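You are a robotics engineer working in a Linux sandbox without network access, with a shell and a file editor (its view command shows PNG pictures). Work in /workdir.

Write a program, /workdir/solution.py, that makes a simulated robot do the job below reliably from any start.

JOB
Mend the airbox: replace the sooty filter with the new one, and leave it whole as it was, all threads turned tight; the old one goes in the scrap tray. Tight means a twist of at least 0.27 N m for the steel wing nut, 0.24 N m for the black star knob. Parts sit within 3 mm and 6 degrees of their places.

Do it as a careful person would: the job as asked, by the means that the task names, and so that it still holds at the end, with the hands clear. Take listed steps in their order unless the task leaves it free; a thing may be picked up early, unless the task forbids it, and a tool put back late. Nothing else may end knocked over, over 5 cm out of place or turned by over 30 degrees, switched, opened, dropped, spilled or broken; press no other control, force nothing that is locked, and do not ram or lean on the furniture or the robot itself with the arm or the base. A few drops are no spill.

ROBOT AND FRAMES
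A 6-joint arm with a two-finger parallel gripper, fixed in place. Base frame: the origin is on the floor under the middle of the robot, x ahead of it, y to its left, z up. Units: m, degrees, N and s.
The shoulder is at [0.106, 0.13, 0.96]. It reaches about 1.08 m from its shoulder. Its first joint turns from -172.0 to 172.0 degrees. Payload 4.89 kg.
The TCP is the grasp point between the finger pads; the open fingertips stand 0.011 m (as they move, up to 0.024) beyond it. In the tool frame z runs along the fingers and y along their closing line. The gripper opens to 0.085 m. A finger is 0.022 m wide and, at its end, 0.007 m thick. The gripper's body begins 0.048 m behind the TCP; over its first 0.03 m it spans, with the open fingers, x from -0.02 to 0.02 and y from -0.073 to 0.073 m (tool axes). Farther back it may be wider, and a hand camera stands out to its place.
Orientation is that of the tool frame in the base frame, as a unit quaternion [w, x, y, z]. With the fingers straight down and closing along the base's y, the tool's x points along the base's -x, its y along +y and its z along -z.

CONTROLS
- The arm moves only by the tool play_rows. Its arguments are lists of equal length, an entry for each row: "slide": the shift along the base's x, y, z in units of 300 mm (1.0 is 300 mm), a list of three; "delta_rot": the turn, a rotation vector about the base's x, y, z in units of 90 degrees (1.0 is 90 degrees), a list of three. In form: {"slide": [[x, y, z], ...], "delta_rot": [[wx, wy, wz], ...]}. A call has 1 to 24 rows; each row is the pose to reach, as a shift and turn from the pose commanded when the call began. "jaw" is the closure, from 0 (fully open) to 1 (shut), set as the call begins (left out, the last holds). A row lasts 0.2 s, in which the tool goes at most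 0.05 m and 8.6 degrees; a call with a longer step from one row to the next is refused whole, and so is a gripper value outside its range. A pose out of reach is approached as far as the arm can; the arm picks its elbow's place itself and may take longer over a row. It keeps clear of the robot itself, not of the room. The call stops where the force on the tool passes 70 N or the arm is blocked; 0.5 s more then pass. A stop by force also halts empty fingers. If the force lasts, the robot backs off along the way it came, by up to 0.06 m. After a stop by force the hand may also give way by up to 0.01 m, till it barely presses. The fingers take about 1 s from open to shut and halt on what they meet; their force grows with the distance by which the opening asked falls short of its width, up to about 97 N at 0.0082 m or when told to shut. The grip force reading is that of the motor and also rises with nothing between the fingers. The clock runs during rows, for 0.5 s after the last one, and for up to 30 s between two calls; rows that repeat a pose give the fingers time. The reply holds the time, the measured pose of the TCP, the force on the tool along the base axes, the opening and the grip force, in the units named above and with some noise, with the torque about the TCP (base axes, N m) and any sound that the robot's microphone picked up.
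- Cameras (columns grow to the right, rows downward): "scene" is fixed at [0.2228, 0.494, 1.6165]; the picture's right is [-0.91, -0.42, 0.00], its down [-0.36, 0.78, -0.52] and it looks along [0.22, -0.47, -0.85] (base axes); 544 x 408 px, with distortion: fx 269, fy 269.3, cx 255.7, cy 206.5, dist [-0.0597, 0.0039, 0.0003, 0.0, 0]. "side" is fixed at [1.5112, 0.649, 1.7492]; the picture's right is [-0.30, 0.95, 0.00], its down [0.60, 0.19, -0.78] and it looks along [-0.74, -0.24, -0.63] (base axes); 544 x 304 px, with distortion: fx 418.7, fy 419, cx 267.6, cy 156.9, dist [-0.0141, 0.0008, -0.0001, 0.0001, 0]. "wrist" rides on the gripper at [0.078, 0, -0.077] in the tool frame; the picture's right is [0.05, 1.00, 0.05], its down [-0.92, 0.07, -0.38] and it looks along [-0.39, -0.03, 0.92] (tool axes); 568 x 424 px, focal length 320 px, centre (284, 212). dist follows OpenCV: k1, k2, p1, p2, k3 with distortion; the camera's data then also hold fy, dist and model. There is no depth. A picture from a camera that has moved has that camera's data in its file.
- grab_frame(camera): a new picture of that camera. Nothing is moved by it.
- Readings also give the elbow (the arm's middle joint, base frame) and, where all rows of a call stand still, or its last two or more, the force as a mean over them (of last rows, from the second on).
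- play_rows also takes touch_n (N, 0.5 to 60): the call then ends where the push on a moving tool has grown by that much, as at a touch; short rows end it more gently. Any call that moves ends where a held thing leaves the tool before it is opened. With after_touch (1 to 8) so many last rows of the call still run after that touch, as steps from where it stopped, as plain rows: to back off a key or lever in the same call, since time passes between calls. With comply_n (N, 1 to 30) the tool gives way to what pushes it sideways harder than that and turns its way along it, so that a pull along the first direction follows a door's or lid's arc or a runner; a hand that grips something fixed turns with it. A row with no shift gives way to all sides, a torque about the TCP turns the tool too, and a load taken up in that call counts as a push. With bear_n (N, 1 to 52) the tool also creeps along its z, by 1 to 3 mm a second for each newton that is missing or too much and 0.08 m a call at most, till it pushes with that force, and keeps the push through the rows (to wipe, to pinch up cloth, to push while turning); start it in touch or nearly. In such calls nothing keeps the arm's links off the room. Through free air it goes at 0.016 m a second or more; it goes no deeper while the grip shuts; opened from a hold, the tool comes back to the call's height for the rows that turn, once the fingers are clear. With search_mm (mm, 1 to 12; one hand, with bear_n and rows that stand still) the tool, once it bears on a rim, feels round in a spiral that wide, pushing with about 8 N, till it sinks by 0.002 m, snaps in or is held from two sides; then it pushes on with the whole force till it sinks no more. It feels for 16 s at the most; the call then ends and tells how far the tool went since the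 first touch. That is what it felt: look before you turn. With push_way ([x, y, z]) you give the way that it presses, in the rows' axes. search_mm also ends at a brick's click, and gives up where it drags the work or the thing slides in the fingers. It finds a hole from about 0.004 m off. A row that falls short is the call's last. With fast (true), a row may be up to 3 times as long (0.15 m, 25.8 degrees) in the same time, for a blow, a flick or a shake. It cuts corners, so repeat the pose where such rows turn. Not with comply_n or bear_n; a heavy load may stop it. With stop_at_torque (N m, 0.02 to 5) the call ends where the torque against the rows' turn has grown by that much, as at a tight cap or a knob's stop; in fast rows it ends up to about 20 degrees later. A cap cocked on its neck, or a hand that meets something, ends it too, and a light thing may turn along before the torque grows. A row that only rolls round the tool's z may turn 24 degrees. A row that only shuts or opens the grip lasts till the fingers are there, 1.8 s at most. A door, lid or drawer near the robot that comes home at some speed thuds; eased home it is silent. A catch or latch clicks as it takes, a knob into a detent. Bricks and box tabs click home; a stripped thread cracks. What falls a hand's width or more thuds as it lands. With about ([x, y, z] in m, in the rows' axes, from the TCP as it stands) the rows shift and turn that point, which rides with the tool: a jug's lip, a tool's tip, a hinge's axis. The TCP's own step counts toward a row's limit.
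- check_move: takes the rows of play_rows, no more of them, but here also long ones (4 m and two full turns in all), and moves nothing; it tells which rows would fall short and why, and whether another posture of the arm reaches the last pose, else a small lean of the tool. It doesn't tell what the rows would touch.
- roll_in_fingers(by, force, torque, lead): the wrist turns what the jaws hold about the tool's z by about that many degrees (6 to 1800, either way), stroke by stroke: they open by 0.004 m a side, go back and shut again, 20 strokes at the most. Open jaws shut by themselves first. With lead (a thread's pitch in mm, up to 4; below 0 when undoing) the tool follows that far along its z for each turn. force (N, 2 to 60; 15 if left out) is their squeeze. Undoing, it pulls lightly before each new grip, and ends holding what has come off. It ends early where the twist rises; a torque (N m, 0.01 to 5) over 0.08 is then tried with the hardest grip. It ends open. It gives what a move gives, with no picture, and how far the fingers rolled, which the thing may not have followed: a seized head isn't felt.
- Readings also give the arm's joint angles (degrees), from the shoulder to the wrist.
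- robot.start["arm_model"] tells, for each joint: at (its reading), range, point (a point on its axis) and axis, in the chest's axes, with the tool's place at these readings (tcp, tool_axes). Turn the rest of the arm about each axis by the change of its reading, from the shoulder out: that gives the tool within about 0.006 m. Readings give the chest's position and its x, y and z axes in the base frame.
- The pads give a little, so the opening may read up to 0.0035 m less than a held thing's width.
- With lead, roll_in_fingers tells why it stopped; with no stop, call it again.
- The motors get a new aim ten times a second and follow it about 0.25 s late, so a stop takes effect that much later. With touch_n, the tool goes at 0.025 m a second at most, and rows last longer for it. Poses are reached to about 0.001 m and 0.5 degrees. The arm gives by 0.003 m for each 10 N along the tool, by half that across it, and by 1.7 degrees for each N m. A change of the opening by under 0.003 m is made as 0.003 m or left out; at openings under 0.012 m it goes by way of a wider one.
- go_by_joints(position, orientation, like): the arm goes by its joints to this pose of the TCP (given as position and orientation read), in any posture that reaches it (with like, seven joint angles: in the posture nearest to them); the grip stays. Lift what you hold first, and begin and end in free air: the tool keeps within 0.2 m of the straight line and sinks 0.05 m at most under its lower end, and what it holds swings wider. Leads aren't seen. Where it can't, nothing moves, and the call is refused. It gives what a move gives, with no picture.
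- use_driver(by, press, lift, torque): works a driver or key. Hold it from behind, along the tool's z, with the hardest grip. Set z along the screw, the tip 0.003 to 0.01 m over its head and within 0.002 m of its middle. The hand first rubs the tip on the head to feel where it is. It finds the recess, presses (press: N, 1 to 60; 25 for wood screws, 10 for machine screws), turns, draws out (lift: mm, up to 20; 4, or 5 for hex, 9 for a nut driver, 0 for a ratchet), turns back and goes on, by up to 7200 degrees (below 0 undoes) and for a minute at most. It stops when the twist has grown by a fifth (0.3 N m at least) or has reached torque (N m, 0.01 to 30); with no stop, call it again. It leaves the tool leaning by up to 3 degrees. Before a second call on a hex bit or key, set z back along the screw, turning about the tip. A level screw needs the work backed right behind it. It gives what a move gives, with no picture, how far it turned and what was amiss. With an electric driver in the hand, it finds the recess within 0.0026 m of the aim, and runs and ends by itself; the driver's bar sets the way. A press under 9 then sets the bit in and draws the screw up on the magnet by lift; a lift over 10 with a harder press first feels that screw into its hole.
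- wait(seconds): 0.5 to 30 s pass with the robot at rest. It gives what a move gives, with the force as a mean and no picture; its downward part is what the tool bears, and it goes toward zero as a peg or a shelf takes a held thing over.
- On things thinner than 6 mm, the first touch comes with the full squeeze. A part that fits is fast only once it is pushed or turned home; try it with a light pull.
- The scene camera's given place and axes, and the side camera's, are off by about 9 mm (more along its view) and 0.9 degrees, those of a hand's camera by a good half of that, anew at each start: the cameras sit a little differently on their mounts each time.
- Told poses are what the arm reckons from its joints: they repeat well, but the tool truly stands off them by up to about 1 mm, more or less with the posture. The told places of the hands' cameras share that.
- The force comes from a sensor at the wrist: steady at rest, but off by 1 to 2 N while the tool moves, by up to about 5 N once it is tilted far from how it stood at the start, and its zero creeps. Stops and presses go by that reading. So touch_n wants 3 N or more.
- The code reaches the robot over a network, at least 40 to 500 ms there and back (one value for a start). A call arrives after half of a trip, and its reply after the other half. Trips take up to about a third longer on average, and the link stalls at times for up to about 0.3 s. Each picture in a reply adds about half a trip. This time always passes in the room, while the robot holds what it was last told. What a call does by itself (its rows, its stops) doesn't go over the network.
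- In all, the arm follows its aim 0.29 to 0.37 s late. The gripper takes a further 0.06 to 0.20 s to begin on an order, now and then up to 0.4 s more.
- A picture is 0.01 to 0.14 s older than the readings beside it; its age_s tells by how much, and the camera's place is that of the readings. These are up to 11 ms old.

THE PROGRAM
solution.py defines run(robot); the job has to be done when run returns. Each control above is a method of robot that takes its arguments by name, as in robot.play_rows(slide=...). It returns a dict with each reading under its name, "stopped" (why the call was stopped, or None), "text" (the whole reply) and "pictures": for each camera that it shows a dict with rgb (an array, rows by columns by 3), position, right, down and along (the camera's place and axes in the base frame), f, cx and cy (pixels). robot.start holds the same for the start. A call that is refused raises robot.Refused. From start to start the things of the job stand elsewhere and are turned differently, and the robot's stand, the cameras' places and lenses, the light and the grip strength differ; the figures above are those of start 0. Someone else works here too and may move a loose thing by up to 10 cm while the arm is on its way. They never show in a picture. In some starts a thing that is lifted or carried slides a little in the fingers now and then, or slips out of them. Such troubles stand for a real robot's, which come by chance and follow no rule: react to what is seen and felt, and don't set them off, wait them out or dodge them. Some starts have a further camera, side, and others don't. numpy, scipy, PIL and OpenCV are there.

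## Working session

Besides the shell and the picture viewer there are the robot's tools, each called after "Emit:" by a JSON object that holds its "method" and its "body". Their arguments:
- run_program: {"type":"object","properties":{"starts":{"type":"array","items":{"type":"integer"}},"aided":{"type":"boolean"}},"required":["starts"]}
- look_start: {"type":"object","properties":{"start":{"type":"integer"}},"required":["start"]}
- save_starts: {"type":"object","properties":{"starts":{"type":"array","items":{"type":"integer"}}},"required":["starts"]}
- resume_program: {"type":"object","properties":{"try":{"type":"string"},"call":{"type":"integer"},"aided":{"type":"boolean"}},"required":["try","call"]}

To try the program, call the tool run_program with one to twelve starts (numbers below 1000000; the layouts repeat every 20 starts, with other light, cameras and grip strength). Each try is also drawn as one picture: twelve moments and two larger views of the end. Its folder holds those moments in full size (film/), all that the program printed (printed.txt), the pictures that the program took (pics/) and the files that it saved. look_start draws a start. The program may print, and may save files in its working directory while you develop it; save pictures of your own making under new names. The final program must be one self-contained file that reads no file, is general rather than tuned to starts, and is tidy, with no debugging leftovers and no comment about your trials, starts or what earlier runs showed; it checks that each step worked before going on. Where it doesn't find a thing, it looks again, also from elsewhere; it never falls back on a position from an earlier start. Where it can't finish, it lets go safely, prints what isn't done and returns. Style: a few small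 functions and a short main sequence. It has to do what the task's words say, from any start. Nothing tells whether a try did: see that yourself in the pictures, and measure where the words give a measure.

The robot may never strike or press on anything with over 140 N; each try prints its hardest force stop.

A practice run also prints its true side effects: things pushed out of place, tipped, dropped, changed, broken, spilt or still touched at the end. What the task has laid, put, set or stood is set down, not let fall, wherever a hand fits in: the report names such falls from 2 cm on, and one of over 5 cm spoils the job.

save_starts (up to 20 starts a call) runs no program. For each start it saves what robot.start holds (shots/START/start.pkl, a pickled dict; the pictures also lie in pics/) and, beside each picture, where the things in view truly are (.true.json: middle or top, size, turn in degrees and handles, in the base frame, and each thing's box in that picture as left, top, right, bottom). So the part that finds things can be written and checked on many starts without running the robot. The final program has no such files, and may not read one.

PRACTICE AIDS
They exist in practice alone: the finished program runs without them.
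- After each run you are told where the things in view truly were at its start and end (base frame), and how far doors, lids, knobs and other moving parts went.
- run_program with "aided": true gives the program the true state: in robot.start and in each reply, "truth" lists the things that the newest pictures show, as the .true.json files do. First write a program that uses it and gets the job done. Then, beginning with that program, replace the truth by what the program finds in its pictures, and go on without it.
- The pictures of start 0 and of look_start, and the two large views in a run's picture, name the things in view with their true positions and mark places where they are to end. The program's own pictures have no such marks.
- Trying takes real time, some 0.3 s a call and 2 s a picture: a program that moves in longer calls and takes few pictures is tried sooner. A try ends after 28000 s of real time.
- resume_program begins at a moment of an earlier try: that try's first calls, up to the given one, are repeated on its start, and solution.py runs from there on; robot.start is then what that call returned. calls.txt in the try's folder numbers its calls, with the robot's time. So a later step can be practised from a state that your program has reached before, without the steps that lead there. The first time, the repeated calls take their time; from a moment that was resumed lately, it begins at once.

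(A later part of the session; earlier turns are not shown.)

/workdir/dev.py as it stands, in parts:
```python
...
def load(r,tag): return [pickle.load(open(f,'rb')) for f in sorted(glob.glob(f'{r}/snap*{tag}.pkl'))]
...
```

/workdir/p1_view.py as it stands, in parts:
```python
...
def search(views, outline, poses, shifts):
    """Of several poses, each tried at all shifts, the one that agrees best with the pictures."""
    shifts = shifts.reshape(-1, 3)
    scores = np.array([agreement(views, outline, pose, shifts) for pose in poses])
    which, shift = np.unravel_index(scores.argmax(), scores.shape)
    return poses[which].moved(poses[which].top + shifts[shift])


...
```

```bash
cd /workdir && cat p5_job.py
```

```text
# ---------------------------------------------------------------- the work

TRIES = 4
STROKES = 30
WIND_UP, FOLLOW_THROUGH = 145, 110  # degrees from the middle of the wrist's range to a stroke's start and end


class Job:
    """What is known of the workplace, and the moves that change it."""

    def __init__(self, hand):
        self.hand = hand
        self.held = self.in_hand = self.tray = None
        self.poses = {}

    def survey(self):
        hood, views = measure_hood(self.hand)
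        self.axis, (self.wide, self.tall) = hood.top, hood.size
        self.poses = {part: hood.moved(hood.top + part.level * self.tall * UP) for part in (KNOB, HOOD, NUT, OLD)}
        self.seats = {**self.poses, NEW: self.poses[OLD]}
        self.summit = self.seats[KNOB].top[2]
        self.stud_top = hood.top[2] + STUD_LEVEL * self.tall
        self.bench = hood.top[2] - 1.72 * self.tall  # by the engine's build, until the bench is touched
        self.rear = nearest(engine_bearing(views, at_height(self.axis, self.bench)), 360, self.hand.middle)
        self.yaws = self.hand.middle + np.array([-130, 130])
        self.find(NEW)

    # ------------------------------------------------------------ getting about

    def clear_height(self):
        """The TCP's height at which the hand and its load pass over everything."""
        hang = self.held.height * self.tall - self.in_hand.top[2] if self.held else 0
        return self.summit + 0.025 + max(hang, 0.025)

    def travel(self, place, yaw, lean=0):
        hand, high = self.hand, self.clear_height()
        stops = [place]
        if apart(place, hand.place) > 0.02:
            if hand.place[2] < high - 0.003:
                hand.move((high - hand.place[2]) * UP)
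            if place[2] < high:
                stops.insert(0, at_height(place, high))
        for stop in stops:
            arrived = hand.go(stop, yaw, lean)
            self.check_grip()
            if not arrived:
                raise Trouble("the arm cannot get where it has to")

    def elbow_room(self, part, place, yaw, lean):
        """The least gap between the hand and the things round it, taken as upright cylinders."""
        things = [(pose.top, other.outline[:, 0, :2].max() * self.wide)
                  for other, pose in self.poses.items() if other is not part]
        things += [(self.axis + 0.075 * heading(self.rear + angle), 0.04) for angle in (-50, 0, 50)]
        things += [(at_height(self.axis, self.stud_top), self.wide / 2)]
        things += [] if self.tray is None or part is OLD else [(self.tray + 0.03 * UP, 0.075)]
        balls = place + attitude(yaw, lean).apply(HAND_SHAPE[:, :3])
        return min((np.maximum(apart(balls, top) - radius, balls[:, 2] - top[2]) - HAND_SHAPE[:, 3]).min()
                   for top, radius in things)

    def best_way(self, part, top, yaws, upright=0):
        """The yaw and lean in which the hand reaches a part on the bench with the most room."""
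        ways = [(yaw, lean) for yaw, lean in product(yaws, upright + np.arange(0, 40, 5))
                if self.yaws[0] <= yaw <= self.yaws[1] and in_reach(top, yaw, lean)
                and in_reach(at_height(top, self.summit + 0.035 + part.height * self.tall), yaw, lean)]
        if not ways:
            raise Trouble(f"the place of the {part.name} is out of reach")
        return max(ways, key=lambda way: min(self.elbow_room(part, top, *way), 0.02)
                   - 2e-5 * abs(way[0] - self.rear) - 4e-4 * way[1])

    # ------------------------------------------------------------ looking

    def look_over(self, point, height):
        yaw = bearing(point)
        place = at_height(point - 0.04 * heading(yaw), self.summit + height)
        while not in_reach(place, yaw, 0):
            place -= 0.01 * heading(yaw)
        self.travel(place, yaw)
        if not self.held:
            self.hand.grip(0.085)
        return self.hand.look()

    def look_around(self, first=None):
        """Pictures of the bench from one place after another."""
        points = [self.axis + 0.16 * heading(self.rear + angle) for angle in (230, 180, 130, 270, 90)]
        for point in points if first is None else [first, *points]:
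            yield self.look_over(point, 0.1)

    def on_bench(self, part, view, middles, reach):
        """The part's pose if the picture shows it standing within reach of one of these points."""
        known = self.poses.get(part, self.seats[part])
        step = 1.3 * (view.eye[2] - self.bench - part.height * self.tall) / view.focal
        found = []
        for middle in middles:
            guess = known.upright(at_height(middle, self.bench + part.height * self.tall))
            if np.all(np.abs(view.pixels(guess.top) - view.centre) < view.centre + 20):
                pose = search([view], part.outline, part.turns(guess), grid(reach, step))
                pose = fit([view], part.outline, pose, [0.003, 0.003, 0.002, 0, 0, 5 * bool(part.period), 0, 0])
                if all(np.linalg.norm(pose.top - taken.top) > 0.025
                       for other, taken in self.poses.items() if other is not part):
                    found.append((agreement([view], part.outline, pose), pose))
        score, pose = max(found, key=lambda each: each[0], default=(0, None))
        return pose if score > part.likeness else None

    def find(self, part):
        """Search the bench for a part, beginning where it was last."""
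        for view in self.look_around(self.poses[part].top if part in self.poses else None):
            if pose := self.on_bench(part, view, self.hand.place + grid(0.24, 0.08).reshape(-1, 3), 0.04):
                self.poses[part] = pose
                return
        raise Trouble(f"the {part.name} is nowhere to be seen")

    def on_stud(self, part):
        """The pose of a part on the stud, seen from the side where the hand is or else a quarter turn away."""
        hand, seat = self.hand, self.seats[part]
        lifts = np.outer(np.arange(-0.006, self.stud_top + part.height * self.tall - seat.top[2], 0.0004), UP)
        if part.period:
            guesses, doubt = part.turns(seat), [0, 0, 0.002, 0, 0, 5, 0, 0]
        else:
            guesses = [seat.moved(seat.top, turn(tip) * seat.rotation) for tip in grid(3, 3).reshape(-1, 3)]
            doubt = [0.001, 0.001, 0.002, 3, 3, 0, 0, 0]
        for again in (False, True):
            if again:
                hand.roll(hand.yaw - math.copysign(90, hand.yaw - hand.middle))
            views = [hand.look()]
            pose = fit(views, part.outline, search(views, part.outline, guesses, lifts), doubt)
            end_on = part is NUT and abs(nearest(pose.yaw - hand.yaw, 180, 0)) > 45
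            if agreement(views, part.outline, pose) > 0.55 * part.likeness and (again or not end_on):
                self.poses[part] = pose
                return pose
        raise Lost(f"the {part.name} is not on the stud")

    def free_spot(self, part):
        """A bare place on the bench, near the airbox and well away from things and edges."""
        view = self.look_over(self.axis - 0.1 * heading(bearing(self.axis)) - 0.07 * heading(self.rear), 0.2)
        cells = at_height(self.axis, self.bench) + grid(0.32, 0.002)
        distance, behind = apart(cells, self.axis), (cells - self.axis) @ heading(self.rear)
        shade = np.log(cv2.GaussianBlur(sample(view.rgb, view.pixels(cells)), (0, 0), 0.8) + 8)
        shade -= np.median(shade[(np.abs(distance - 0.13) < 0.04) & (behind < 0)].mean(1))
        tone = shade - shade.mean(2, keepdims=True)
        tone -= np.median(tone[(np.abs(distance - 0.13) < 0.04) & (behind < 0)], axis=0)
        bare = ((np.linalg.norm(tone, axis=2) < 0.065) & (shade.mean(2) > -0.8) & (distance > 0.07) & (distance < 0.31)
                & (behind < 0.12) & (cv2.morphologyEx(shade, cv2.MORPH_GRADIENT, np.ones((3, 3))).max(2) < 0.2))
        for pose in self.poses.values():
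            bare &= apart(cells, pose.top) > 0.05
        room = cv2.distanceTransform(np.uint8(bare), cv2.DIST_L2, 5) * 0.002
        best = np.unravel_index(np.argmax(np.minimum(room, 0.075) - 0.08 * distance - 0.04 * apart(cells, SHOULDER)),
                                room.shape)
        if room[best] < part.outline[:, 0, :2].max() * self.wide + 0.005:
            raise Trouble(f"there is no room on the bench for the {part.name}")
        return cells[best]

    def tray_spot(self, _):
        """The middle of the scrap tray's floor, once two looks agree on it."""
        around = self.look_around()
        for _ in range(5):
            view = next(around) if self.tray is None else self.look_over(self.tray, 0.12)
            before, self.tray = self.tray, None
            for hull in view.patches(GREEN)[:1]:
                middle, sides, _ = cv2.minAreaRect(np.float32(view.on_level(hull, self.bench + 0.017)[:, :2]))
                if 0.06 < max(sides) < 0.25:
                    self.tray = at_height(middle, self.bench + 0.004)
                    if before is not None and apart(before, self.tray) < 0.008 and min(sides) > OLD.width * self.wide:
                        return self.tray
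        raise Trouble("the scrap tray is nowhere to be seen")

    # ------------------------------------------------------------ holding

    def grip_place(self, part, top):
        """Where the TCP has to be to grip a part, leaving room for the stud under the palm."""
        above = fingertips(part.width * self.wide) - part.depth * self.tall
        return top + max(above, (STUD_LEVEL - part.level) * self.tall - PALM) * UP

    def check_grip(self):
        part, hand = self.held, self.hand
        if part:
            self.poses[part] = self.in_hand.moved(hand.place + hand.rotation.apply(self.in_hand.top),
                                                  hand.rotation * self.in_hand.rotation)
            if hand.reading["finger_force"] < 4 or hand.reading["opening"] < part.width * self.wide - 0.0035:
                self.release(part)
                raise Lost(f"the {part.name} is not in the fingers")

    def hold(self, part, pose):
        """Note that a part in this pose goes with the hand from now on."""
        back = self.hand.rotation.inv()
        self.held, self.in_hand = part, pose.moved(back.apply(pose.top - self.hand.place), back * pose.rotation)
        self.check_grip()

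    def see_held(self):
        """Measure anew how the held part sits in the fingers."""
        self.check_grip()
        part, views, (ahead, across, back) = self.held, [self.hand.look()], self.hand.rotation.as_matrix().T
        pose = self.poses[part]
        guesses = [pose.moved(pose.top, turn(angle * across) * pose.rotation) for angle in range(-15, 16, 5)]
        pose = search(views, part.outline, guesses, grid(0.012, 0.0005, np.array([ahead / 2, back])))
        pose = fit(views, part.outline, pose, [0.002, 0.002, 0.002, 3, 3, 3 * bool(part.period), 0, 0])
        if agreement(views, part.outline, pose) > 0.4:
            self.hold(part, pose)
        return self.poses[part]

    def upright_lean(self):
        """The hand's lean in which the held part stands upright."""
        lean = self.in_hand.values[4]
        return lean if abs(lean) > 1.5 else 0

    def carry(self, top, yaw, lean):
        self.travel(top - attitude(yaw, lean).apply(self.in_hand.top), yaw, lean)

    def release(self, part):
        self.held = None
        self.hand.grip(part.width * self.wide + 0.013)

    def grasp(self, part, yaw, lean=0):
        pose = self.poses[part]
        self.hand.grip(part.width * self.wide + 0.016)
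        if not self.hand.go(self.grip_place(part, pose.top), yaw, lean, step=0.004, touch_n=6):
            if np.linalg.norm(self.hand.place - self.grip_place(part, pose.top)) > 0.005:
                raise Lost(f"the fingers do not get round the {part.name}")
            self.hand.move(0.002 * UP)
        self.hand.grip(0 if part.period else part.width * self.wide - 0.005)
        self.hold(part, pose)

    def pick_up(self, part):
        """Grip a part on the bench as soon as a look from just above shows it under the fingers."""
        for _ in range(2 * TRIES):
            pose = self.poses[part]
            step = {KNOB: 36, NUT: 180}.get(part, 15)
            yaw, lean = self.best_way(part, pose.top, pose.yaw + np.arange(-720, 720, step))
            self.travel(pose.top + 0.045 * UP, yaw, lean)
            self.hand.grip(0.085)
            seen = self.on_bench(part, self.hand.look(), [pose.top], 0.02)
            if seen is None:
                self.find(part)
                continue
            self.poses[part] = seen
            if apart(seen.top, pose.top) < 0.003:
                return self.grasp(part, nearest(seen.yaw, step, yaw), lean)
        raise Trouble(f"the {part.name} does not stay where it is seen")

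    def set_down(self, part, spot):
        """Stand the held part on a spot and let go; it stays in the hand if the spot does not bear it."""
        yaw, lean = self.best_way(part, spot + part.height * self.tall * UP, self.rear + np.arange(-360, 360, 15),
                                  self.upright_lean())
        self.carry(spot + (part.height * self.tall + 0.045) * UP, yaw, lean)
        self.see_held()
        touched = self.hand.feel_down(0.03, step=0.004) or self.hand.feel_down(0.035)
        self.check_grip()
        lowest = min(self.poses[part].top[2] - part.height * self.tall,
                     self.hand.place[2] - fingertips(part.width * self.wide))
        if not touched or lowest > spot[2] + 0.012:
            return False
        if part is KNOB:
            self.bench = lowest
        self.release(part)
        self.hand.move(0.045 * UP)
        return True

    # ------------------------------------------------------------ threads

    def wind_up(self, part, way, flat=False):
        """Set the open fingers round a part on the stud for a stroke: on its tips, or on the wings' flat sides."""
        hand, pose, step = self.hand, self.poses[part], 36 if part is KNOB else 180
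        yaw = nearest(pose.yaw + 90 * flat, step, hand.middle - way * (WIND_UP - step / 2))
        hand.roll(yaw)
        hand.go(self.grip_place(part, pose.top) + 0.002 * flat * UP, yaw, rest=3)

    def unscrew(self, part):
        """Turn a part off its thread, until it follows a light pull."""
        hand = self.hand
        self.release(part)
        if part is NUT:
            self.wind_up(part, 1, flat=True)
            hand.grip(0)
            hand.roll(hand.yaw + 100, angle=8)
        for _ in range(STROKES):
            self.release(part)
            pose = self.on_stud(part)
            self.wind_up(part, 1)
            idle = hand.lift
            hand.grip(0)
            self.hold(part, pose)
            hand.roll(hand.middle + FOLLOW_THROUGH)
            hand.move(0.003 * UP, rest=4)
            if hand.lift > idle - 2.5 and hand.move(0.012 * UP, step=0.002, touch_n=6):
                return
        raise Trouble(f"the {part.name} does not come off its thread")

    def draw_tight(self, part, idle):
        """Turn on in small steps until the twist is well over the one asked; tells whether it got there."""
        self.hand.grip(0)
        twists = [0]
        for _ in range(24):
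            self.hand.move(spin=-2 * UP, angle=1, rest=0)
            twists = sorted([*twists, self.hand.twist - idle])
            if twists[-1] > 1.5 * part.tight and twists[-2] > 1.25 * part.tight:
                return True
        return False

    def screw_on(self, part):
        """Run a part down its thread, slowly for the last of the way, and draw it tight."""
        hand = self.hand
        for _ in range(STROKES):
            self.release(part)
            near = self.on_stud(part).top[2] < self.seats[part].top[2] + 0.022 * self.tall
            flat = near and part is NUT
            self.wind_up(part, -1, flat)
            idle = hand.twist
            hand.grip(HUB_WIDTH * self.wide + 0.002 if flat else part.width * self.wide - 0.006)
            hand.move(-0.001 * UP, rest=0)
            free = hand.roll(hand.middle - FOLLOW_THROUGH, 4 if near else 22, stop_at_torque=0.09 if near else 0.15)
            if near and not free and self.draw_tight(part, idle):
                return
        raise Lost(f"the {part.name} does not draw tight")

    # ------------------------------------------------------------ the steps

    def over_stud(self, part):
        """Look at a part on the stud from above, with the hand open."""
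        self.travel(self.seats[part].top + 0.045 * UP, np.clip(self.rear, *self.yaws))
        self.hand.grip(0.085)
        return self.on_stud(part)

    def take(self, part):
        """Get a part into the hand, from the stud or from the bench, and lift it clear."""
        fitted = None
        if apart(self.poses[part].top, self.axis) < 0.03:
            with suppress(Lost):
                fitted = self.over_stud(part)
        if fitted is None:
            if apart(self.poses[part].top, self.axis) < 0.1 or self.poses[part].top[2] > self.bench + 1.2 * part.height * self.tall + 0.005:
                self.find(part)
            self.pick_up(part)
        elif part.period:
            self.unscrew(part)
        else:
            self.grasp(part, self.hand.yaw)
        self.hand.move((self.clear_height() - self.hand.place[2]) * UP, step=0.02)
        self.see_held()

    def slip_on(self, part):
        """Lower the held part over the stud, as far as it goes without turning."""
        hand, seat = self.hand, self.seats[part]
        above = at_height(self.axis, self.stud_top + part.height * self.tall + 0.012)
        yaw = {HOOD: nearest(seat.yaw - self.in_hand.yaw, 360, self.yaws.mean()), NEW: self.rear}.get(part, math.inf)
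        yaw = np.clip(yaw, *self.yaws)
        for _ in range(TRIES):
            self.carry(above, yaw, self.upright_lean())
            self.see_held()
            self.carry(above - 0.006 * UP, yaw, self.upright_lean())
            for searches in range(3):
                if searches:
                    hand.move(rest=3, bear_n=8, search_mm=4)
                    hand.move(0.003 * UP)
                    self.check_grip()
                hand.feel_down(self.poses[part].top[2] - seat.top[2] + 0.006, step=0.003)
                if self.see_held().top[2] < seat.top[2] + part.entered * self.tall:
                    return
            hand.move((above - self.poses[part].top) * UP, step=0.02)
        raise Trouble(f"the {part.name} does not go over the stud")

    def remove(self, part, find_spot):
        """Take a part off the airbox and set it down on the spot that `find_spot` gives."""
        for _ in range(TRIES):
            spot = find_spot(part)
            with suppress(Lost):
                if not self.held:
                    self.take(part)
                if self.set_down(part, spot):
                    self.hand.grip(0.085)
                    if pose := self.on_bench(part, self.hand.look(), [spot], 0.025):
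                        self.poses[part] = pose
                        return
        raise Trouble(f"the {part.name} does not get to its spot")

    def refit(self, part):
        """Put a part on the airbox, tighten it if it has a thread, and see that it sits as the first did."""
        seat = self.seats[part]
        for _ in range(TRIES):
            with suppress(Lost):
                self.take(part)
                self.slip_on(part)
                if part.period:
                    if abs(self.upright_lean()) < 4:
                        self.hand.roll(self.hand.middle - FOLLOW_THROUGH, stop_at_torque=0.15)
                    self.screw_on(part)
                self.release(part)
                self.hand.move(0.04 * UP)
                pose = self.over_stud(part)
                if pose.top[2] < seat.top[2] + 0.002 and apart(pose.top, seat.top) < 0.0025 and pose.lean < 2.5:
                    return
        raise Trouble(f"the {part.name} does not sit on its seat")

    def back_off(self):
        """Put down whatever is held and lift the open hand clear."""
        with suppress(Trouble):
            for _ in range(TRIES):
                if self.held:
                    self.set_down(self.held, self.free_spot(self.held))
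        if self.held:
            self.hand.feel_down(self.hand.place[2] - self.bench, step=0.004)
        self.hand.grip(self.hand.reading["opening"] + 0.02)
        if self.poses:
            self.hand.move(max(0, self.summit + 0.12 - self.hand.place[2]) * UP)


def run(robot):
    job = Job(Hand(robot))
    steps = {
        "find the airbox and the new filter": job.survey,
        "take off the star knob": lambda: job.remove(KNOB, job.free_spot),
        "take off the hood": lambda: job.remove(HOOD, job.free_spot),
        "take off the wing nut": lambda: job.remove(NUT, job.free_spot),
        "put the sooty filter in the scrap tray": lambda: job.remove(OLD, job.tray_spot),
        "fit the new filter": lambda: job.refit(NEW),
        "fit and tighten the wing nut": lambda: job.refit(NUT),
        "fit the hood": lambda: job.refit(HOOD),
        "fit and tighten the star knob": lambda: job.refit(KNOB),
    }
    try:
        for name in list(steps):
            steps[name]()
            del steps[name]
        print("The airbox is mended.")
    except (Trouble, robot.Refused) as trouble:
        print(f"Stopped: {trouble}. Not done: {'; '.join(steps)}.")
    job.back_off()
```

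```bash
cd /workdir && cat devtrace.py && for d in runs/015_start*; do echo "== $d"; grep -E '!!|REACH|SOUND|draw_tight' $d/trace.txt | cut -c1-170 | head -20; done
```

```text
# ======== development layer (not part of the final program) ========
import pickle as _pk, traceback as _tb, time as _time
_LOG = []; _T = {}; _OUT = []; _D = [0]; _H = [None]; _N = [0]
_NAMES = {'star knob': 'black star knob', 'hood': 'yellow airbox hood', 'wing nut': 'steel wing nut', 'new filter': 'new filter', 'sooty filter': 'sooty filter'}
def _f(x):
    if isinstance(x, Part): return x.name
    if isinstance(x, Pose): return 'P[%.1f %.1f %.1f|%.1f %.1f y%.0f]' % (*(x.top * 1000), *x.values[3:6])
    if isinstance(x, np.ndarray): return str(np.round(x, 4).tolist()) if x.size < 9 else '..'
    if isinstance(x, (float, np.floating)): return '%.4g' % x
    if isinstance(x, tuple): return '(' + ','.join(map(_f, x)) + ')'
    if x is None or isinstance(x, (bool, int, str, np.integer, np.bool_)): return str(x)
    return '.'
def _say(s): _OUT.append('%4d %5.0f %s%s' % (_N[0], _H[0].reading['time_s'], ' ' * _D[0], s))
class _Spy:
    def __init__(s, r): s.r = r; s.start = r.start; s.Refused = r.Refused
    def __getattr__(s, name):
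        def call(**k):
            L = getattr(s.r, name)(**k); _N[0] += 1
            if name == 'grab_frame':
                _T.clear(); _T.update({t['name']: t for t in L.get('truth', [])})
                _pk.dump(dict(L, mount=_H[0].mount, state={a: b for a, b in _H[0].reading.items() if a != 'pictures'}), open('snap_%04d.pkl' % _N[0], 'wb'))
            else:
                _LOG.append((_N[0], {a: (b[-1] + [len(b)] if a in ('slide', 'delta_rot') else b) for a, b in k.items()}, {a: b for a, b in L.items() if a not in ('pictures', 'truth')}))
                if L['stopped'] and 'as much as was asked' not in L['stopped']: _say('STOP ' + L['stopped'][:110])
                if 'out of reach' in L['text']: _say('REACH')
                for line in L['text'].split('\n'):
                    if any(w in line.lower() for w in ('sound', 'heard', 'thud', 'crack')): _say('SOUND ' + line[:100])
            return L
        return call
_ag = agreement; _A = [0]
def agreement(v, o, p, shifts=np.zeros((1, 3))):
    s = _ag(v, o, p, shifts)
    if len(s) == 1: _A[0] = max(_A[0], float(s[0]))
    return s
def _wrap(fn, name, brief):
    def w(*a, **k):
        head = name + ' ' + ' '.join(_f(x) for x in a if not isinstance(x, (Job, Hand))); _A[0] = 0
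        part = next((x for x in a if isinstance(x, Part)), a[0].held if a and isinstance(a[0], Job) else None)
        if not brief: _say(head)
        _D[0] += 1; n0 = len(_LOG)
        try: r = fn(*a, **k)
        except Exception as e: _D[0] -= 1; _say('%s !! %r %.2f' % (name, e, _A[0])); raise
        _D[0] -= 1; extra = ' a=%.2f' % _A[0] if _A[0] else ''
        t = _T.get(_NAMES[part.name]) if part else None
        if isinstance(r, Pose) and t: extra += ' err %s tilt %s' % (np.round((r.top - np.r_[t['centre'][:2], t['foot_top_z'][1]]) * 1000, 1).tolist(), t['tilt'])
        if name == 'see_held': extra += ' in ' + _f(a[0].in_hand) + ' F%.0f' % _H[0].reading['finger_force']
        if name == 'draw_tight': extra += ' ' + ' '.join('%.0f' % (100 * (L['moment'][2] - a[2])) for _, _, L in _LOG[n0:]) + ' open %s F%.0f' % (_H[0].reading['opening'], _H[0].reading['finger_force'])
        if name == 'survey': extra += ' size %.4f %.4f rear %.0f bench %.4f mount %s' % (a[0].wide, a[0].tall, a[0].rear, a[0].bench, _f(_H[0].mount))
        if brief or r is not None or name == 'survey': _say((head if brief else name) + ' -> ' + _f(r) + extra)
        return r
    return w
for _n in 'survey find pick_up set_down unscrew screw_on slip_on remove refit back_off stand_up'.split():
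    if hasattr(Job, _n): setattr(Job, _n, _wrap(getattr(Job, _n), _n, False))
for _n in 'best_way on_bench on_stud free_spot tray_spot see_held draw_tight grasp'.split(): setattr(Job, _n, _wrap(getattr(Job, _n), _n, True))
for _n in 'spot_airbox adjust_camera feel_top measure_hood'.split(): globals()[_n] = _wrap(globals()[_n], _n, True)
_hi = Hand.__init__
def _init(s, r): _hi(s, r); _H[0] = s
Hand.__init__ = _init
_run = run
def run(robot):
    try: _run(_Spy(robot))
    except Exception: print(_tb.format_exc()[-900:])
    finally:
        open('trace.txt', 'w').write('\n'.join(_OUT) + '\n'); _pk.dump(_LOG, open('log.pkl', 'wb'))
== runs/015_start1
 369   609   draw_tight wing nut 0.01 -> True 30 35 30 32 43 open 0.0136 F33
 500   858   draw_tight star knob 0 -> True 4 9 19 18 21 31 23 34 39 open 0.0284 F32
== runs/015_start10
 426   781   draw_tight wing nut -0.01 -> True 17 32 31 45 46 open 0.0135 F54
 549  1044   draw_tight star knob -0.02 -> True -4 11 15 4 24 20 25 20 28 21 44 15 43 open 0.0299 F53
== runs/015_start11
 398   838   draw_tight wing nut -0.01 -> True 31 31 38 42 open 0.0141 F59
 521  1125   draw_tight star knob -0.01 -> True 0 16 18 9 28 31 21 19 45 open 0.03 F58
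== runs/015_start12
 379   771   draw_tight wing nut 0.02 -> True 29 33 36 43 open 0.0143 F89
 497  1038   draw_tight star knob 0.01 -> True -8 2 -8 23 12 4 9 40 42 open 0.0312 F86
== runs/015_start14
 447   841   draw_tight wing nut 0.01 -> True 12 27 21 33 42 33 49 open 0.0124 F48
 593  1145   draw_tight star knob -0.01 -> True 7 13 4 14 4 8 17 18 19 28 19 27 17 6 21 32 16 25 36 40 open 0.0271 F48
== runs/015_start15
 468   873   draw_tight wing nut -0.02 -> True 30 24 38 29 28 42 open 0.0145 F78
 605  1153   draw_tight star knob -0.01 -> True -7 -3 20 9 2 4 17 20 15 37 36 open 0.0304 F76
== runs/015_start4
 431   729   draw_tight wing nut -0.02 -> True 31 29 41 44 open 0.0156 F65
 565   978   draw_tight star knob -0.01 -> True -9 13 1 21 0 5 9 14 27 24 30 16 11 28 54 55 open 0.0325 F64
== runs/015_start5
 378   698   draw_tight wing nut 0.01 -> True 25 32 39 41 open 0.0152 F71
 500   949   draw_tight star knob 0.02 -> True -1 6 18 15 9 25 22 21 30 27 29 46 48 open 0.0312 F69
== runs/015_start6
 419   772   draw_tight wing nut 0.01 -> True 26 30 36 40 46 open 0.0144 F70
 547  1043   draw_tight star knob 0 -> True 8 11 -1 12 9 10 1 -2 26 5 10 9 27 33 39 open 0.0308 F69
== runs/015_start7
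 436   806   draw_tight wing nut 0 -> True 24 29 36 38 45 open 0.0132 F37
 584  1111   draw_tight star knob 0.01 -> True 3 10 5 14 21 25 29 26 35 40 open 0.0292 F40
== runs/015_start8
 428   887   draw_tight wing nut -0.01 -> True 32 33 34 43 open 0.012 F83
 571  1204   draw_tight star knob 0 -> True -6 5 15 -1 15 9 13 29 16 38 12 21 46 open 0.0269 F81
== runs/015_start9
 414   785   draw_tight wing nut 0 -> True 29 35 39 43 open 0.0143 F59
 543  1062   draw_tight star knob -0.02 -> True 1 14 19 16 9 29 25 27 26 36 46 open 0.0305 F59
```

```bash
cd /workdir && cat dev.py lg.py truths.py mont.py; ls runs/015_start1
```

```text
import pickle,glob,sys
from mont import mont
for _f in sorted(glob.glob('/workdir/p[0-9]_*.py')): exec(open(_f).read())
RUNS=['runs/009_start0']+sorted(glob.glob('runs/013_*'))
def load(r,tag): return [pickle.load(open(f,'rb')) for f in sorted(glob.glob(f'{r}/snap*{tag}.pkl'))]
def thing(L,name): return [t for t in L['truth'] if name in t['name']][0]
def draw(view,outline,pose,half=70,k=3,pts=True):
    c=view.pixels(placed(outline,pose)[0]); c=np.round((c.max(0)+c.min(0))/2)
    im=cv2.resize(cv2.getRectSubPix(view.picture['rgb'][:,:,::-1].copy(),(2*half+1,2*half+1),tuple(c)),None,fx=k,fy=k,interpolation=cv2.INTER_CUBIC)
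    if pts:
        for p in view.pixels(facing(view,outline,pose)[1]): cv2.circle(im,tuple(np.int32(((p-c+half+.5)*k-.5)*16)),16,(255,255,0),-1,cv2.LINE_AA,4)
    return im
np.set_printoptions(suppress=True,linewidth=200,precision=2)
import pickle,sys,numpy as np
from scipy.spatial.transform import Rotation as R
LOG=pickle.load(open(sys.argv[1]+'/log.pkl','rb'))
for n,k,L in LOG:
    if int(sys.argv[2])<=n<=int(sys.argv[3]):
        w,x,y,z=L['orientation']; v=R.from_quat([x,y,z,w]).apply([-1,0,0]); s=k.pop('slide',[0]*4); d=k.pop('delta_rot',[0]*4)
        print(n,L['time_s'],np.round(np.array(s[:3])*300,1).tolist(),round(d[2]*90),{a:round(b,2) for a,b in k.items()},'->',L['position'],'y%.0f'%np.degrees(np.arctan2(v[1],v[0])),'F',L.get('mean force',L['force']),'Mz',L['moment'][2],L['opening'],L['finger_force'],(L['stopped'] or '')[11:50])
import json,glob,numpy as np
def truth(s):
    T={}
    for f in glob.glob(f'shots/{s}/pics/*.true.json'):
        for t in json.load(open(f))['things']:
            T.setdefault(t['name'],t)
    return T
if __name__=='__main__':
  for s in range(20):
    print(s, ' | '.join(f"{n.split()[-1]} {t.get('centre',t.get('top'))} {t.get('size',t)} {t.get('yaw')}" for n,t in truth(s).items()).replace(', ',','))
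import sys,pickle,glob,cv2,numpy as np
def mont(ims,out,cols=3):
    h=max(i.shape[0] for i in ims); w=max(i.shape[1] for i in ims)
    ims=[cv2.copyMakeBorder(i,0,h-i.shape[0],0,w-i.shape[1],cv2.BORDER_CONSTANT) for i in ims]
    while len(ims)%cols: ims.append(ims[0]*0)
    cv2.imwrite(out,np.vstack([np.hstack(ims[i:i+cols]) for i in range(0,len(ims),cols)]))
if __name__=='__main__':
    ims=[]
    for f in sys.argv[1:]:
        L=pickle.load(open(f,'rb'))
        for p in L['pictures'].values():
            im=p['rgb'][:,:,::-1].copy(); cv2.putText(im,f.split('/')[-1][5:-4],(5,20),0,.6,(0,255,255),1); ims.append(im)
    mont(ims,'v/m.png',3 if len(ims)>4 else 2)
calls.txt
film
film.png
log.pkl
pics
printed.txt
snap_0001.pkl
snap_0003.pkl
snap_0005.pkl
snap_0007.pkl
snap_0010.pkl
snap_0013.pkl
snap_0021.pkl
snap_0024.pkl
snap_0028.pkl
snap_0031.pkl
snap_0035.pkl
snap_0038.pkl
snap_0045.pkl
snap_0052.pkl
snap_0059.pkl
snap_0066.pkl
snap_0073.pkl
snap_0080.pkl
snap_0088.pkl
snap_0091.pkl
snap_0097.pkl
snap_0101.pkl
snap_0105.pkl
snap_0110.pkl
snap_0113.pkl
snap_0119.pkl
snap_0123.pkl
snap_0127.pkl
snap_0134.pkl
snap_0136.pkl
snap_0143.pkl
snap_0150.pkl
snap_0157.pkl
snap_0164.pkl
snap_0171.pkl
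snap_0178.pkl
snap_0185.pkl
snap_0192.pkl
snap_0199.pkl
snap_0207.pkl
snap_0210.pkl
snap_0216.pkl
snap_0220.pkl
snap_0223.pkl
snap_0227.pkl
snap_0232.pkl
snap_0235.pkl
snap_0241.pkl
snap_0246.pkl
snap_0251.pkl
snap_0254.pkl
snap_0258.pkl
snap_0263.pkl
snap_0268.pkl
snap_0273.pkl
snap_0276.pkl
snap_0279.pkl
snap_0282.pkl
snap_0289.pkl
snap_0296.pkl
snap_0303.pkl
snap_0310.pkl
snap_0317.pkl
snap_0324.pkl
snap_0326.pkl
snap_0335.pkl
snap_0337.pkl
snap_0346.pkl
snap_0348.pkl
snap_0357.pkl
snap_0359.pkl
snap_0374.pkl
snap_0379.pkl
snap_0384.pkl
snap_0387.pkl
snap_0391.pkl
snap_0396.pkl
snap_0401.pkl
snap_0406.pkl
snap_0409.pkl
snap_0412.pkl
snap_0415.pkl
snap_0422.pkl
snap_0429.pkl
snap_0436.pkl
snap_0443.pkl
snap_0450.pkl
snap_0459.pkl
snap_0468.pkl
snap_0477.pkl
snap_0486.pkl
snap_0505.pkl
solution.py
trace.txt
```

```bash
cd /workdir && cat > yw.py <<'E'
import sys,pickle,glob
r,name=sys.argv[1:3]; last=None
for f in sorted(glob.glob(r+'/snap_*.pkl')):
    L=pickle.load(open(f,'rb'))
    for t in L.get('truth',[]):
        if name in t['name']:
            s=(t['centre'],t.get('yaw'),t.get('tilt'))
            if s!=last: print(f[-8:-4],s)
            last=s
E
for s in 7 15 11; do echo == $s; python3 yw.py runs/015_start$s hood; done; echo tray; python3 yw.py runs/015_start1 tray;  python3 yw.py runs/015_start11 tray; grep -A8 'remove sooty' runs/015_start1/trace.txt | cut -c1-200;  grep -A12 'remove sooty' runs/015_start11/trace.txt | cut -c1-200
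```

```text
== 7
0001 ([0.478, 0.318, 0.794], 38.0, 0)
0110 ([0.478, 0.318, 0.924], 38.0, 0)
0113 ([0.493, 0.143, 0.781], 38.0, 1)
0119 ([0.493, 0.143, 0.732], 39.0, 0)
0454 ([0.493, 0.143, 0.924], 39.0, 0)
0457 ([0.479, 0.317, 0.907], 39.0, 0)
0461 ([0.48, 0.317, 0.808], 39.0, 2)
0465 ([0.481, 0.318, 0.798], 44.0, 4)
0470 ([0.481, 0.318, 0.797], 45.0, 5)
0478 ([0.48, 0.317, 0.926], 45.0, 4)
0480 ([0.48, 0.318, 0.907], 45.0, 2)
0484 ([0.48, 0.318, 0.809], 44.0, 1)
0488 ([0.478, 0.318, 0.794], 44.0, 0)
== 15
0001 ([0.322, 0.572, 0.951], 51.0, 0)
0131 ([0.321, 0.573, 1.099], 51.0, 0)
0134 ([0.367, 0.428, 0.93], 51.0, 0)
0140 ([0.367, 0.428, 0.882], 51.0, 0)
0483 ([0.367, 0.428, 1.1], 51.0, 0)
0486 ([0.324, 0.571, 1.079], 56.0, 0)
0490 ([0.323, 0.572, 0.967], 56.0, 1)
0494 ([0.321, 0.573, 0.951], 56.0, 0)
0499 ([0.321, 0.573, 0.951], 57.0, 0)
== 11
0001 ([0.352, 0.618, 0.889], 51.0, 0)
0124 ([0.352, 0.618, 1.029], 51.0, 0)
0127 ([0.405, 0.48, 0.871], 51.0, 0)
0133 ([0.406, 0.481, 0.825], 51.0, 0)
0416 ([0.406, 0.48, 1.028], 51.0, 0)
0419 ([0.354, 0.618, 1.009], 48.0, 0)
0423 ([0.354, 0.618, 0.904], 48.0, 1)
0427 ([0.352, 0.617, 0.889], 48.0, 0)
tray
0005 ([0.672, 0.67, 0.74], 37.0, 0)
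0241 ([0.668, 0.66, 0.74], 38.0, 0)
0005 ([0.46, 0.826, 0.794], 35.0, 0)
 216   351 remove sooty filter .
 223   360  tray_spot sooty filter -> [0.6743, 0.6741, 0.728]
 227   366  on_stud sooty filter -> P[555.3 468.1 833.9|0.3 -0.4 y0] a=0.74 err [0.3, 0.1, -0.1] tilt 0
 230   372  grasp sooty filter 151.2 -> None
 232   374  see_held  -> P[555.4 468.4 959.4|-0.3 -0.1 y-0] a=0.75 err [0.4, -0.6, 0.4] tilt 0 in P[-0.4 -0.2 -1.5|-0.2 0.2 y-151] F18
 232   374  set_down sooty filter [0.6743, 0.6741, 0.728]
 232   374   best_way sooty filter [0.6743, 0.6741, 0.7784] .. 0 -> (61.17,10)
 235   379   see_held  -> P[674.1 673.6 823.0|8.9 -5.0 y-90] a=0.78 err [-1.9, -4.4, -6.0] tilt 10 in P[-0.1 -0.2 -1.7|0.0 -0.0 y-151] F18
 239   387  set_down -> True a=0.78
 237   493 remove sooty filter .
 244   505  tray_spot sooty filter -> [0.4598, 0.8321, 0.7814]
 248   513  on_stud sooty filter -> P[351.6 618.0 898.0|0.2 -0.3 y0] a=0.77 err [-0.4, -0.0, 0.0] tilt 0
 251   521  grasp sooty filter 172.4 -> None
 253   524  see_held  -> P[351.7 618.1 1037.9|0.0 -0.3 y-0] a=0.77 err [-0.3, 0.1, -0.1] tilt 0 in P[-0.0 0.2 -4.2|-0.0 0.3 y-172] F34
 253   524  set_down sooty filter [0.4598, 0.8321, 0.7814]
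 253   524   best_way sooty filter [0.4598, 0.8321, 0.8386] .. 0 -> (82.57,20)
 256   530   see_held  -> P[460.2 832.8 883.0|19.8 -2.7 y-90] a=0.73 err [-1.8, -9.2, -13.0] tilt 20 in P[0.4 -0.0 -4.4|0.1 -0.0 y-172] F33
 260   539  set_down -> True a=0.73
 262   541  on_bench sooty filter . . 0.025 -> P[462.8 851.7 838.5|0.0 0.0 y-90] a=0.89 err [-0.2, 0.7, 0.5] tilt 0
 262   541 refit new filter
 262   541  pick_up new filter
 262   541   best_way new filter [0.5327, 0.6195, 0.8295] .. -> (180,0)
```

```bash
cd /workdir && python3 lg.py runs/015_start1 233 242; python3 yw.py runs/015_start1 sooty; grep -A22 'refit hood' runs/015_start7/trace.txt | cut -c1-190; python3 mont.py runs/015_start1/snap_0223.pkl runs/015_start1/snap_0235.pkl runs/015_start1/snap_0241.pkl runs/015_start11/snap_0262.pkl
```

```text
233 377.3 [119.3, 205.9, 0.0] -90 {} -> [0.6742, 0.6747, 0.9611] y61 F [-0.9, 0.6, -0.4] Mz 0.0 0.0528 18.1 
234 379.0 [-0.0, -0.4, -136.2] 0 {} -> [0.6738, 0.6736, 0.8247] y61 F [-0.9, 0.4, -0.3] Mz -0.03 0.0528 18.0 
236 381.7 [-0.0, -0.0, -30.0] 0 {'touch_n': 5} -> [0.6746, 0.6743, 0.7952] y61 F [-0.6, 0.4, -0.7] Mz 0.0 0.0528 18.0 
237 384.4 [-0.0, -0.0, -35.0] 0 {'touch_n': 5} -> [0.6744, 0.6738, 0.7798] y61 F [-0.7, 0.8, -1.3] Mz -0.03 0.0524 17.2 row 11: the force on the tool changed b
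238 385.4 [0.0, 0.0, 0.0] 0 {'jaw': 0.21} -> [0.6743, 0.6739, 0.78] y61 F [-0.7, 0.71, -0.9] Mz -0.02 0.0676 0.1 
239 386.7 [0.0, 0.0, 45.0] 0 {} -> [0.6743, 0.674, 0.8257] y61 F [-0.4, 0.1, -0.7] Mz 0.01 0.0676 0.1 
240 388.0 [0.0, 0.0, 0.0] 0 {'jaw': 0.0} -> [0.6743, 0.674, 0.8257] y61 F [-0.41, 0.31, -0.88] Mz 0.01 0.0852 0.0 
242 389.7 [0.0, 0.0, 108.4] 0 {} -> [0.6744, 0.6739, 0.9345] y61 F [-0.6, 0.5, -1.0] Mz -0.01 0.0852 0.0 
0110 ([0.555, 0.468, 0.809], 43.0, 0)
0232 ([0.555, 0.469, 0.935], 43.0, 0)
0235 ([0.676, 0.678, 0.799], -47.0, 10)
0241 ([0.675, 0.674, 0.754], -45.0, 0)
 444   817 refit hood
 444   817  pick_up hood
 444   817   best_way hood [0.4929, 0.1433, 0.7739] .. -> (150,0)
 449   825   on_bench hood . . 0.02 -> P[492.9 143.4 773.8|0.0 0.0 y0] a=0.92 err [-0.1, 0.4, -0.2] tilt 0
 452   832   grasp hood 150 0 -> None
 454   836  see_held  -> P[491.7 144.0 964.7|-0.3 -0.5 y0] a=0.87 err [-1.3, 1.0, -1.3] tilt 0 in P[1.0 -0.1 -2.8|-0.3 0.6 y-150] F20
 454   836  slip_on hood
 457   839   see_held  -> P[477.4 317.3 947.8|-0.1 -0.8 y-0] a=0.86 err [-1.6, 0.3, -2.2] tilt 0 in P[1.2 0.4 -2.5|-0.3 0.7 y-150] F19
 461   849   see_held  -> P[477.2 318.5 848.3|-0.9 -2.9 y0] a=0.84 err [-2.8, 1.5, -3.7] tilt 2 in P[2.3 0.1 -2.9|-0.6 2.9 y-150] F19
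 465   871   see_held  -> P[477.1 318.9 838.1|-0.7 -4.6 y-0] a=0.76 err [-3.9, 0.9, -5.9] tilt 4 in P[1.7 0.1 0.2|-0.4 4.5 y-150] F18
 470   876  on_stud hood -> P[476.7 318.2 838.8|-0.3 -5.1 y0] a=0.83 err [-4.3, 0.2, -5.2] tilt 5
 473   879  on_stud hood -> P[476.7 318.4 838.0|-0.3 -5.1 y0] a=0.83 err [-4.3, 0.4, -6.0] tilt 5
 476   887  grasp hood 147.7 -> None
 478   889  see_held  -> P[475.6 318.0 966.1|-0.7 -4.2 y-0] a=0.86 err [-4.4, 1.0, -4.9] tilt 4 in P[0.2 0.4 -1.9|-1.5 4.4 y-148] F19
 478   889  slip_on hood
 480   891   see_held  -> P[478.1 317.5 946.9|1.4 -1.0 y-0] a=0.86 err [-1.9, -0.5, -3.1] tilt 2 in P[-0.0 0.8 -1.9|-1.5 4.3 y-148] F19
 484   901   see_held  -> P[478.6 318.0 849.4|0.9 -1.1 y-0] a=0.86 err [-1.4, 0.0, -2.6] tilt 1 in P[0.1 0.5 -1.9|-1.1 4.7 y-148] F19
 485   901   STOP stopped in row 4: it sank and bears again, or is held from two sides; the commanded pose is now the measured o
 488   907   see_held  -> P[476.9 318.7 834.6|-0.4 -0.6 y-0] a=0.75 err [-1.1, 0.7, -1.4] tilt 0 in P[0.5 0.1 -1.6|-0.0 5.1 y-148] F18
 493   913  on_stud hood -> P[477.9 318.2 836.2|-0.2 -0.0 y0] a=0.87 err [-0.1, 0.2, 0.2] tilt 0
 493   913 refit star knob
 493   913  pick_up star knob
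 493   913   best_way star knob [0.3804, 0.1747, 0.7067] .. -> (132.5,0)
```

View /workdir/v/m.png

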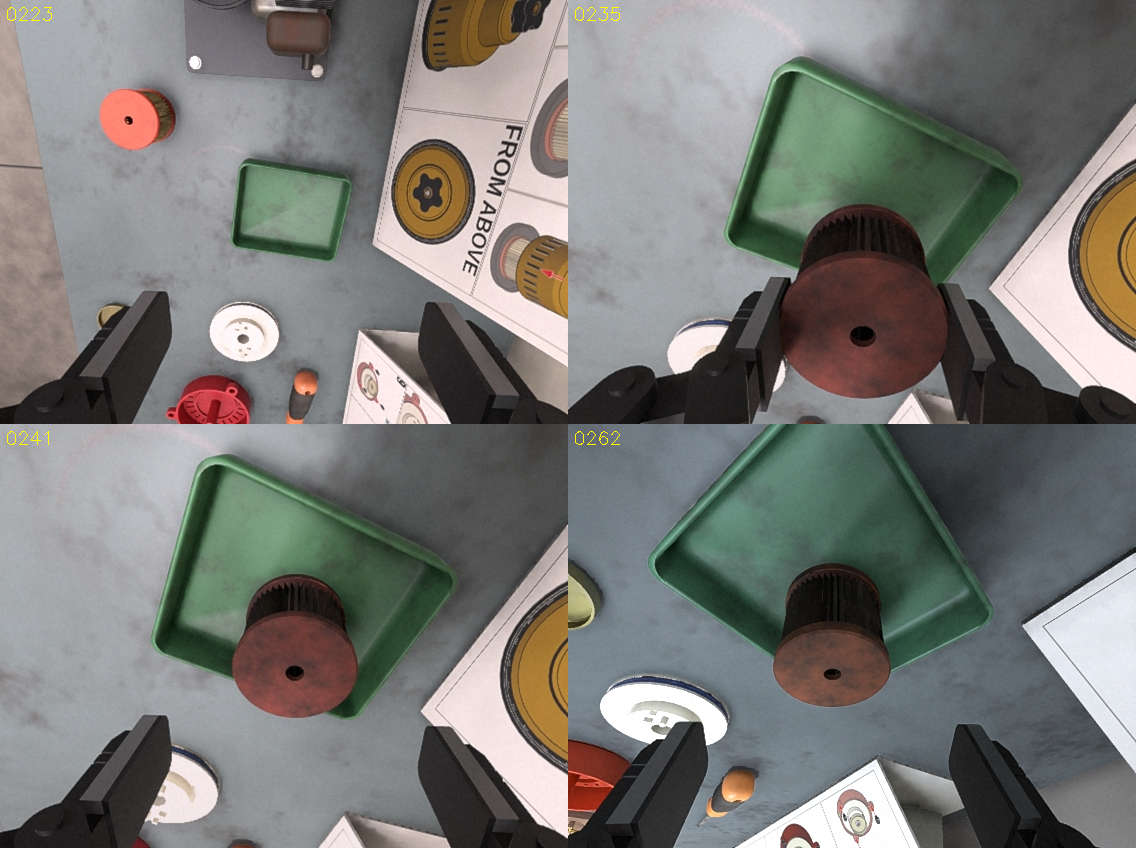

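```bash
cd /workdir && cat > st.py <<'E'
import sys,re,glob,pickle
for r in sorted(glob.glob(sys.argv[1]),key=lambda s:int(s.split('start')[-1])):
    LOG=pickle.load(open(r+'/log.pkl','rb')); S=[n for n,k,L in LOG if 'search_mm' in k]
    lines=open(r+'/trace.txt').read().split('\n'); out=[]; cur=None
    marks=[(int(l[:4]),l[11:]) for l in lines if re.match(r'.{11}(remove|refit|back_off)',l)]
    for (a,name),(b,_) in zip(marks,marks[1:]):
        x=[re.search(r' in P\[(\S+) (\S+) (\S+)\|(\S+) (\S+)',l).groups() for l in lines if l and a<int(l[:4])<=b and ' in P' in l]
        out.append('%s%s %s%s'%(name[2].upper(),name.replace(' .','').split()[-1][:2],'%4s,%4s,%4s'%(x[0][0],x[0][1],x[0][4]) if x else '-',' S%d'%sum(a<n<=b for n in S) if any(a<n<=b for n in S) else ''))
    print(r.split('start')[-1].rjust(2),' | '.join(out))
E
python3 st.py 'runs/015*'
```

```text
 1 Mkn  0.6,-0.0,-0.5 | Mho  0.5,-0.0, 0.3 | Mnu -0.5,-0.3, 0.3 | Mfi -0.4,-0.2, 0.2 | Ffi -0.0,-0.1, 0.4 | Fnu  0.5, 0.1,-0.0 | Fho  0.4,-0.0, 0.5 | Fkn  0.1, 0.2,-0.4
 4 Mkn  0.7, 0.3,-0.1 | Mho  0.8, 0.1, 0.3 | Mnu  0.2, 0.2, 0.4 | Mfi  0.3,-0.0, 0.1 | Ffi -0.1, 0.0,-0.0 | Fnu  0.5,-0.2, 0.1 | Fho  0.6,-0.1, 0.6 | Fkn  0.3,-0.0, 0.1
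 5 Mkn -0.0, 0.2,-0.0 | Mho  0.7,-0.2, 0.3 | Mnu  0.1, 0.1, 0.9 | Mfi -0.2,-0.0, 0.3 | Ffi  0.3,-0.0, 0.2 | Fnu  0.8, 0.1, 0.2 | Fho  0.7, 0.1, 0.4 | Fkn  1.1,-0.1,-0.1
 6 Mkn  0.8,-0.0,-0.8 | Mho  1.3, 0.0, 0.4 | Mnu  0.2, 0.1,-0.3 | Mfi -0.4, 0.0,-0.1 | Ffi  0.8,-0.3, 9.8 S1 | Fnu  1.4, 0.1,-0.7 | Fho  0.7,-0.1, 0.6 S1 | Fkn  1.0, 0.3,-0.4
 7 Mkn  0.5, 0.0, 0.7 | Mho  0.5,-0.3, 0.3 | Mnu  1.3, 0.1, 0.9 | Mfi  1.4, 0.2,-1.0 | Ffi -0.1,-0.2, 9.9 S1 | Fnu  2.0,-0.2, 1.2 | Fho  1.0,-0.1, 0.6 S2 | Fkn  0.6,-0.3, 0.2
 8 Mkn  0.8,-0.2,-0.7 | Mho  1.4, 0.2, 0.4 | Mnu  0.1, 0.3, 0.3 | Mfi  0.3,-0.3, 0.5 | Ffi  0.8,-0.2,-0.0 | Fnu  0.3,-0.3, 0.7 | Fho  0.8,-0.1, 0.2 | Fkn  0.7, 0.1,-0.5
 9 Mkn -0.0,-0.1, 0.1 | Mho  0.3,-0.2, 0.4 | Mnu -0.1,-0.3, 1.4 | Mfi -0.5, 0.1, 0.0 | Ffi  0.4, 0.3,-0.1 | Fnu -0.4,-0.2, 5.4 | Fho  0.6,-0.2, 0.3 | Fkn -0.3, 0.0,-0.1
10 Mkn -0.4, 0.1,-0.3 | Mho  0.7, 0.1, 0.1 | Mnu  0.0, 0.2,-0.1 | Mfi  0.0, 0.2, 0.2 | Ffi  0.4, 0.1,-0.4 | Fnu -0.2,-0.0, 0.1 | Fho  0.1, 0.1, 0.2 | Fkn  0.6, 0.1,-0.8
11 Mkn  0.4,-0.1, 0.3 | Mho  1.0, 0.1, 0.7 | Mnu  0.3,-0.5, 0.2 | Mfi -0.0, 0.2, 0.3 | Ffi  0.2,-0.1, 0.4 | Fnu  0.8,-0.1, 0.4 | Fho  1.0, 0.0, 0.9 S1 | Fkn -0.2, 0.0, 0.1
12 Mkn  0.8, 0.0,-0.5 | Mho  0.9, 0.0, 0.1 | Mnu  0.0, 0.2, 0.2 | Mfi -0.2,-0.1, 0.1 | Ffi  0.3,-0.0, 9.5 S1 | Fnu  0.8, 0.0, 0.5 | Fho  0.1,-0.3, 0.5 S1 | Fkn  0.8,-0.1,-0.3
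14 Mkn  0.2, 0.0, 0.2 | Mho  0.6, 0.1, 0.6 | Mnu  0.4, 0.3, 0.7 | Mfi  0.3, 0.1, 0.4 | Ffi  0.4, 0.3, 0.1 | Fnu  1.2, 0.1, 2.1 | Fho  0.4,-0.2, 0.1 S1 | Fkn  0.1,-0.2,-0.1
15 Mkn  1.2,-0.2, 0.1 | Mho  0.7,-0.5, 0.8 | Mnu  0.7, 0.2, 1.1 | Mfi  0.4,-0.1, 0.4 | Ffi -1.4, 0.0, 5.3 | Fnu  0.7, 0.1, 0.9 | Fho  1.2, 0.4, 0.4 S1 | Fkn -0.0,-0.0, 0.1
```

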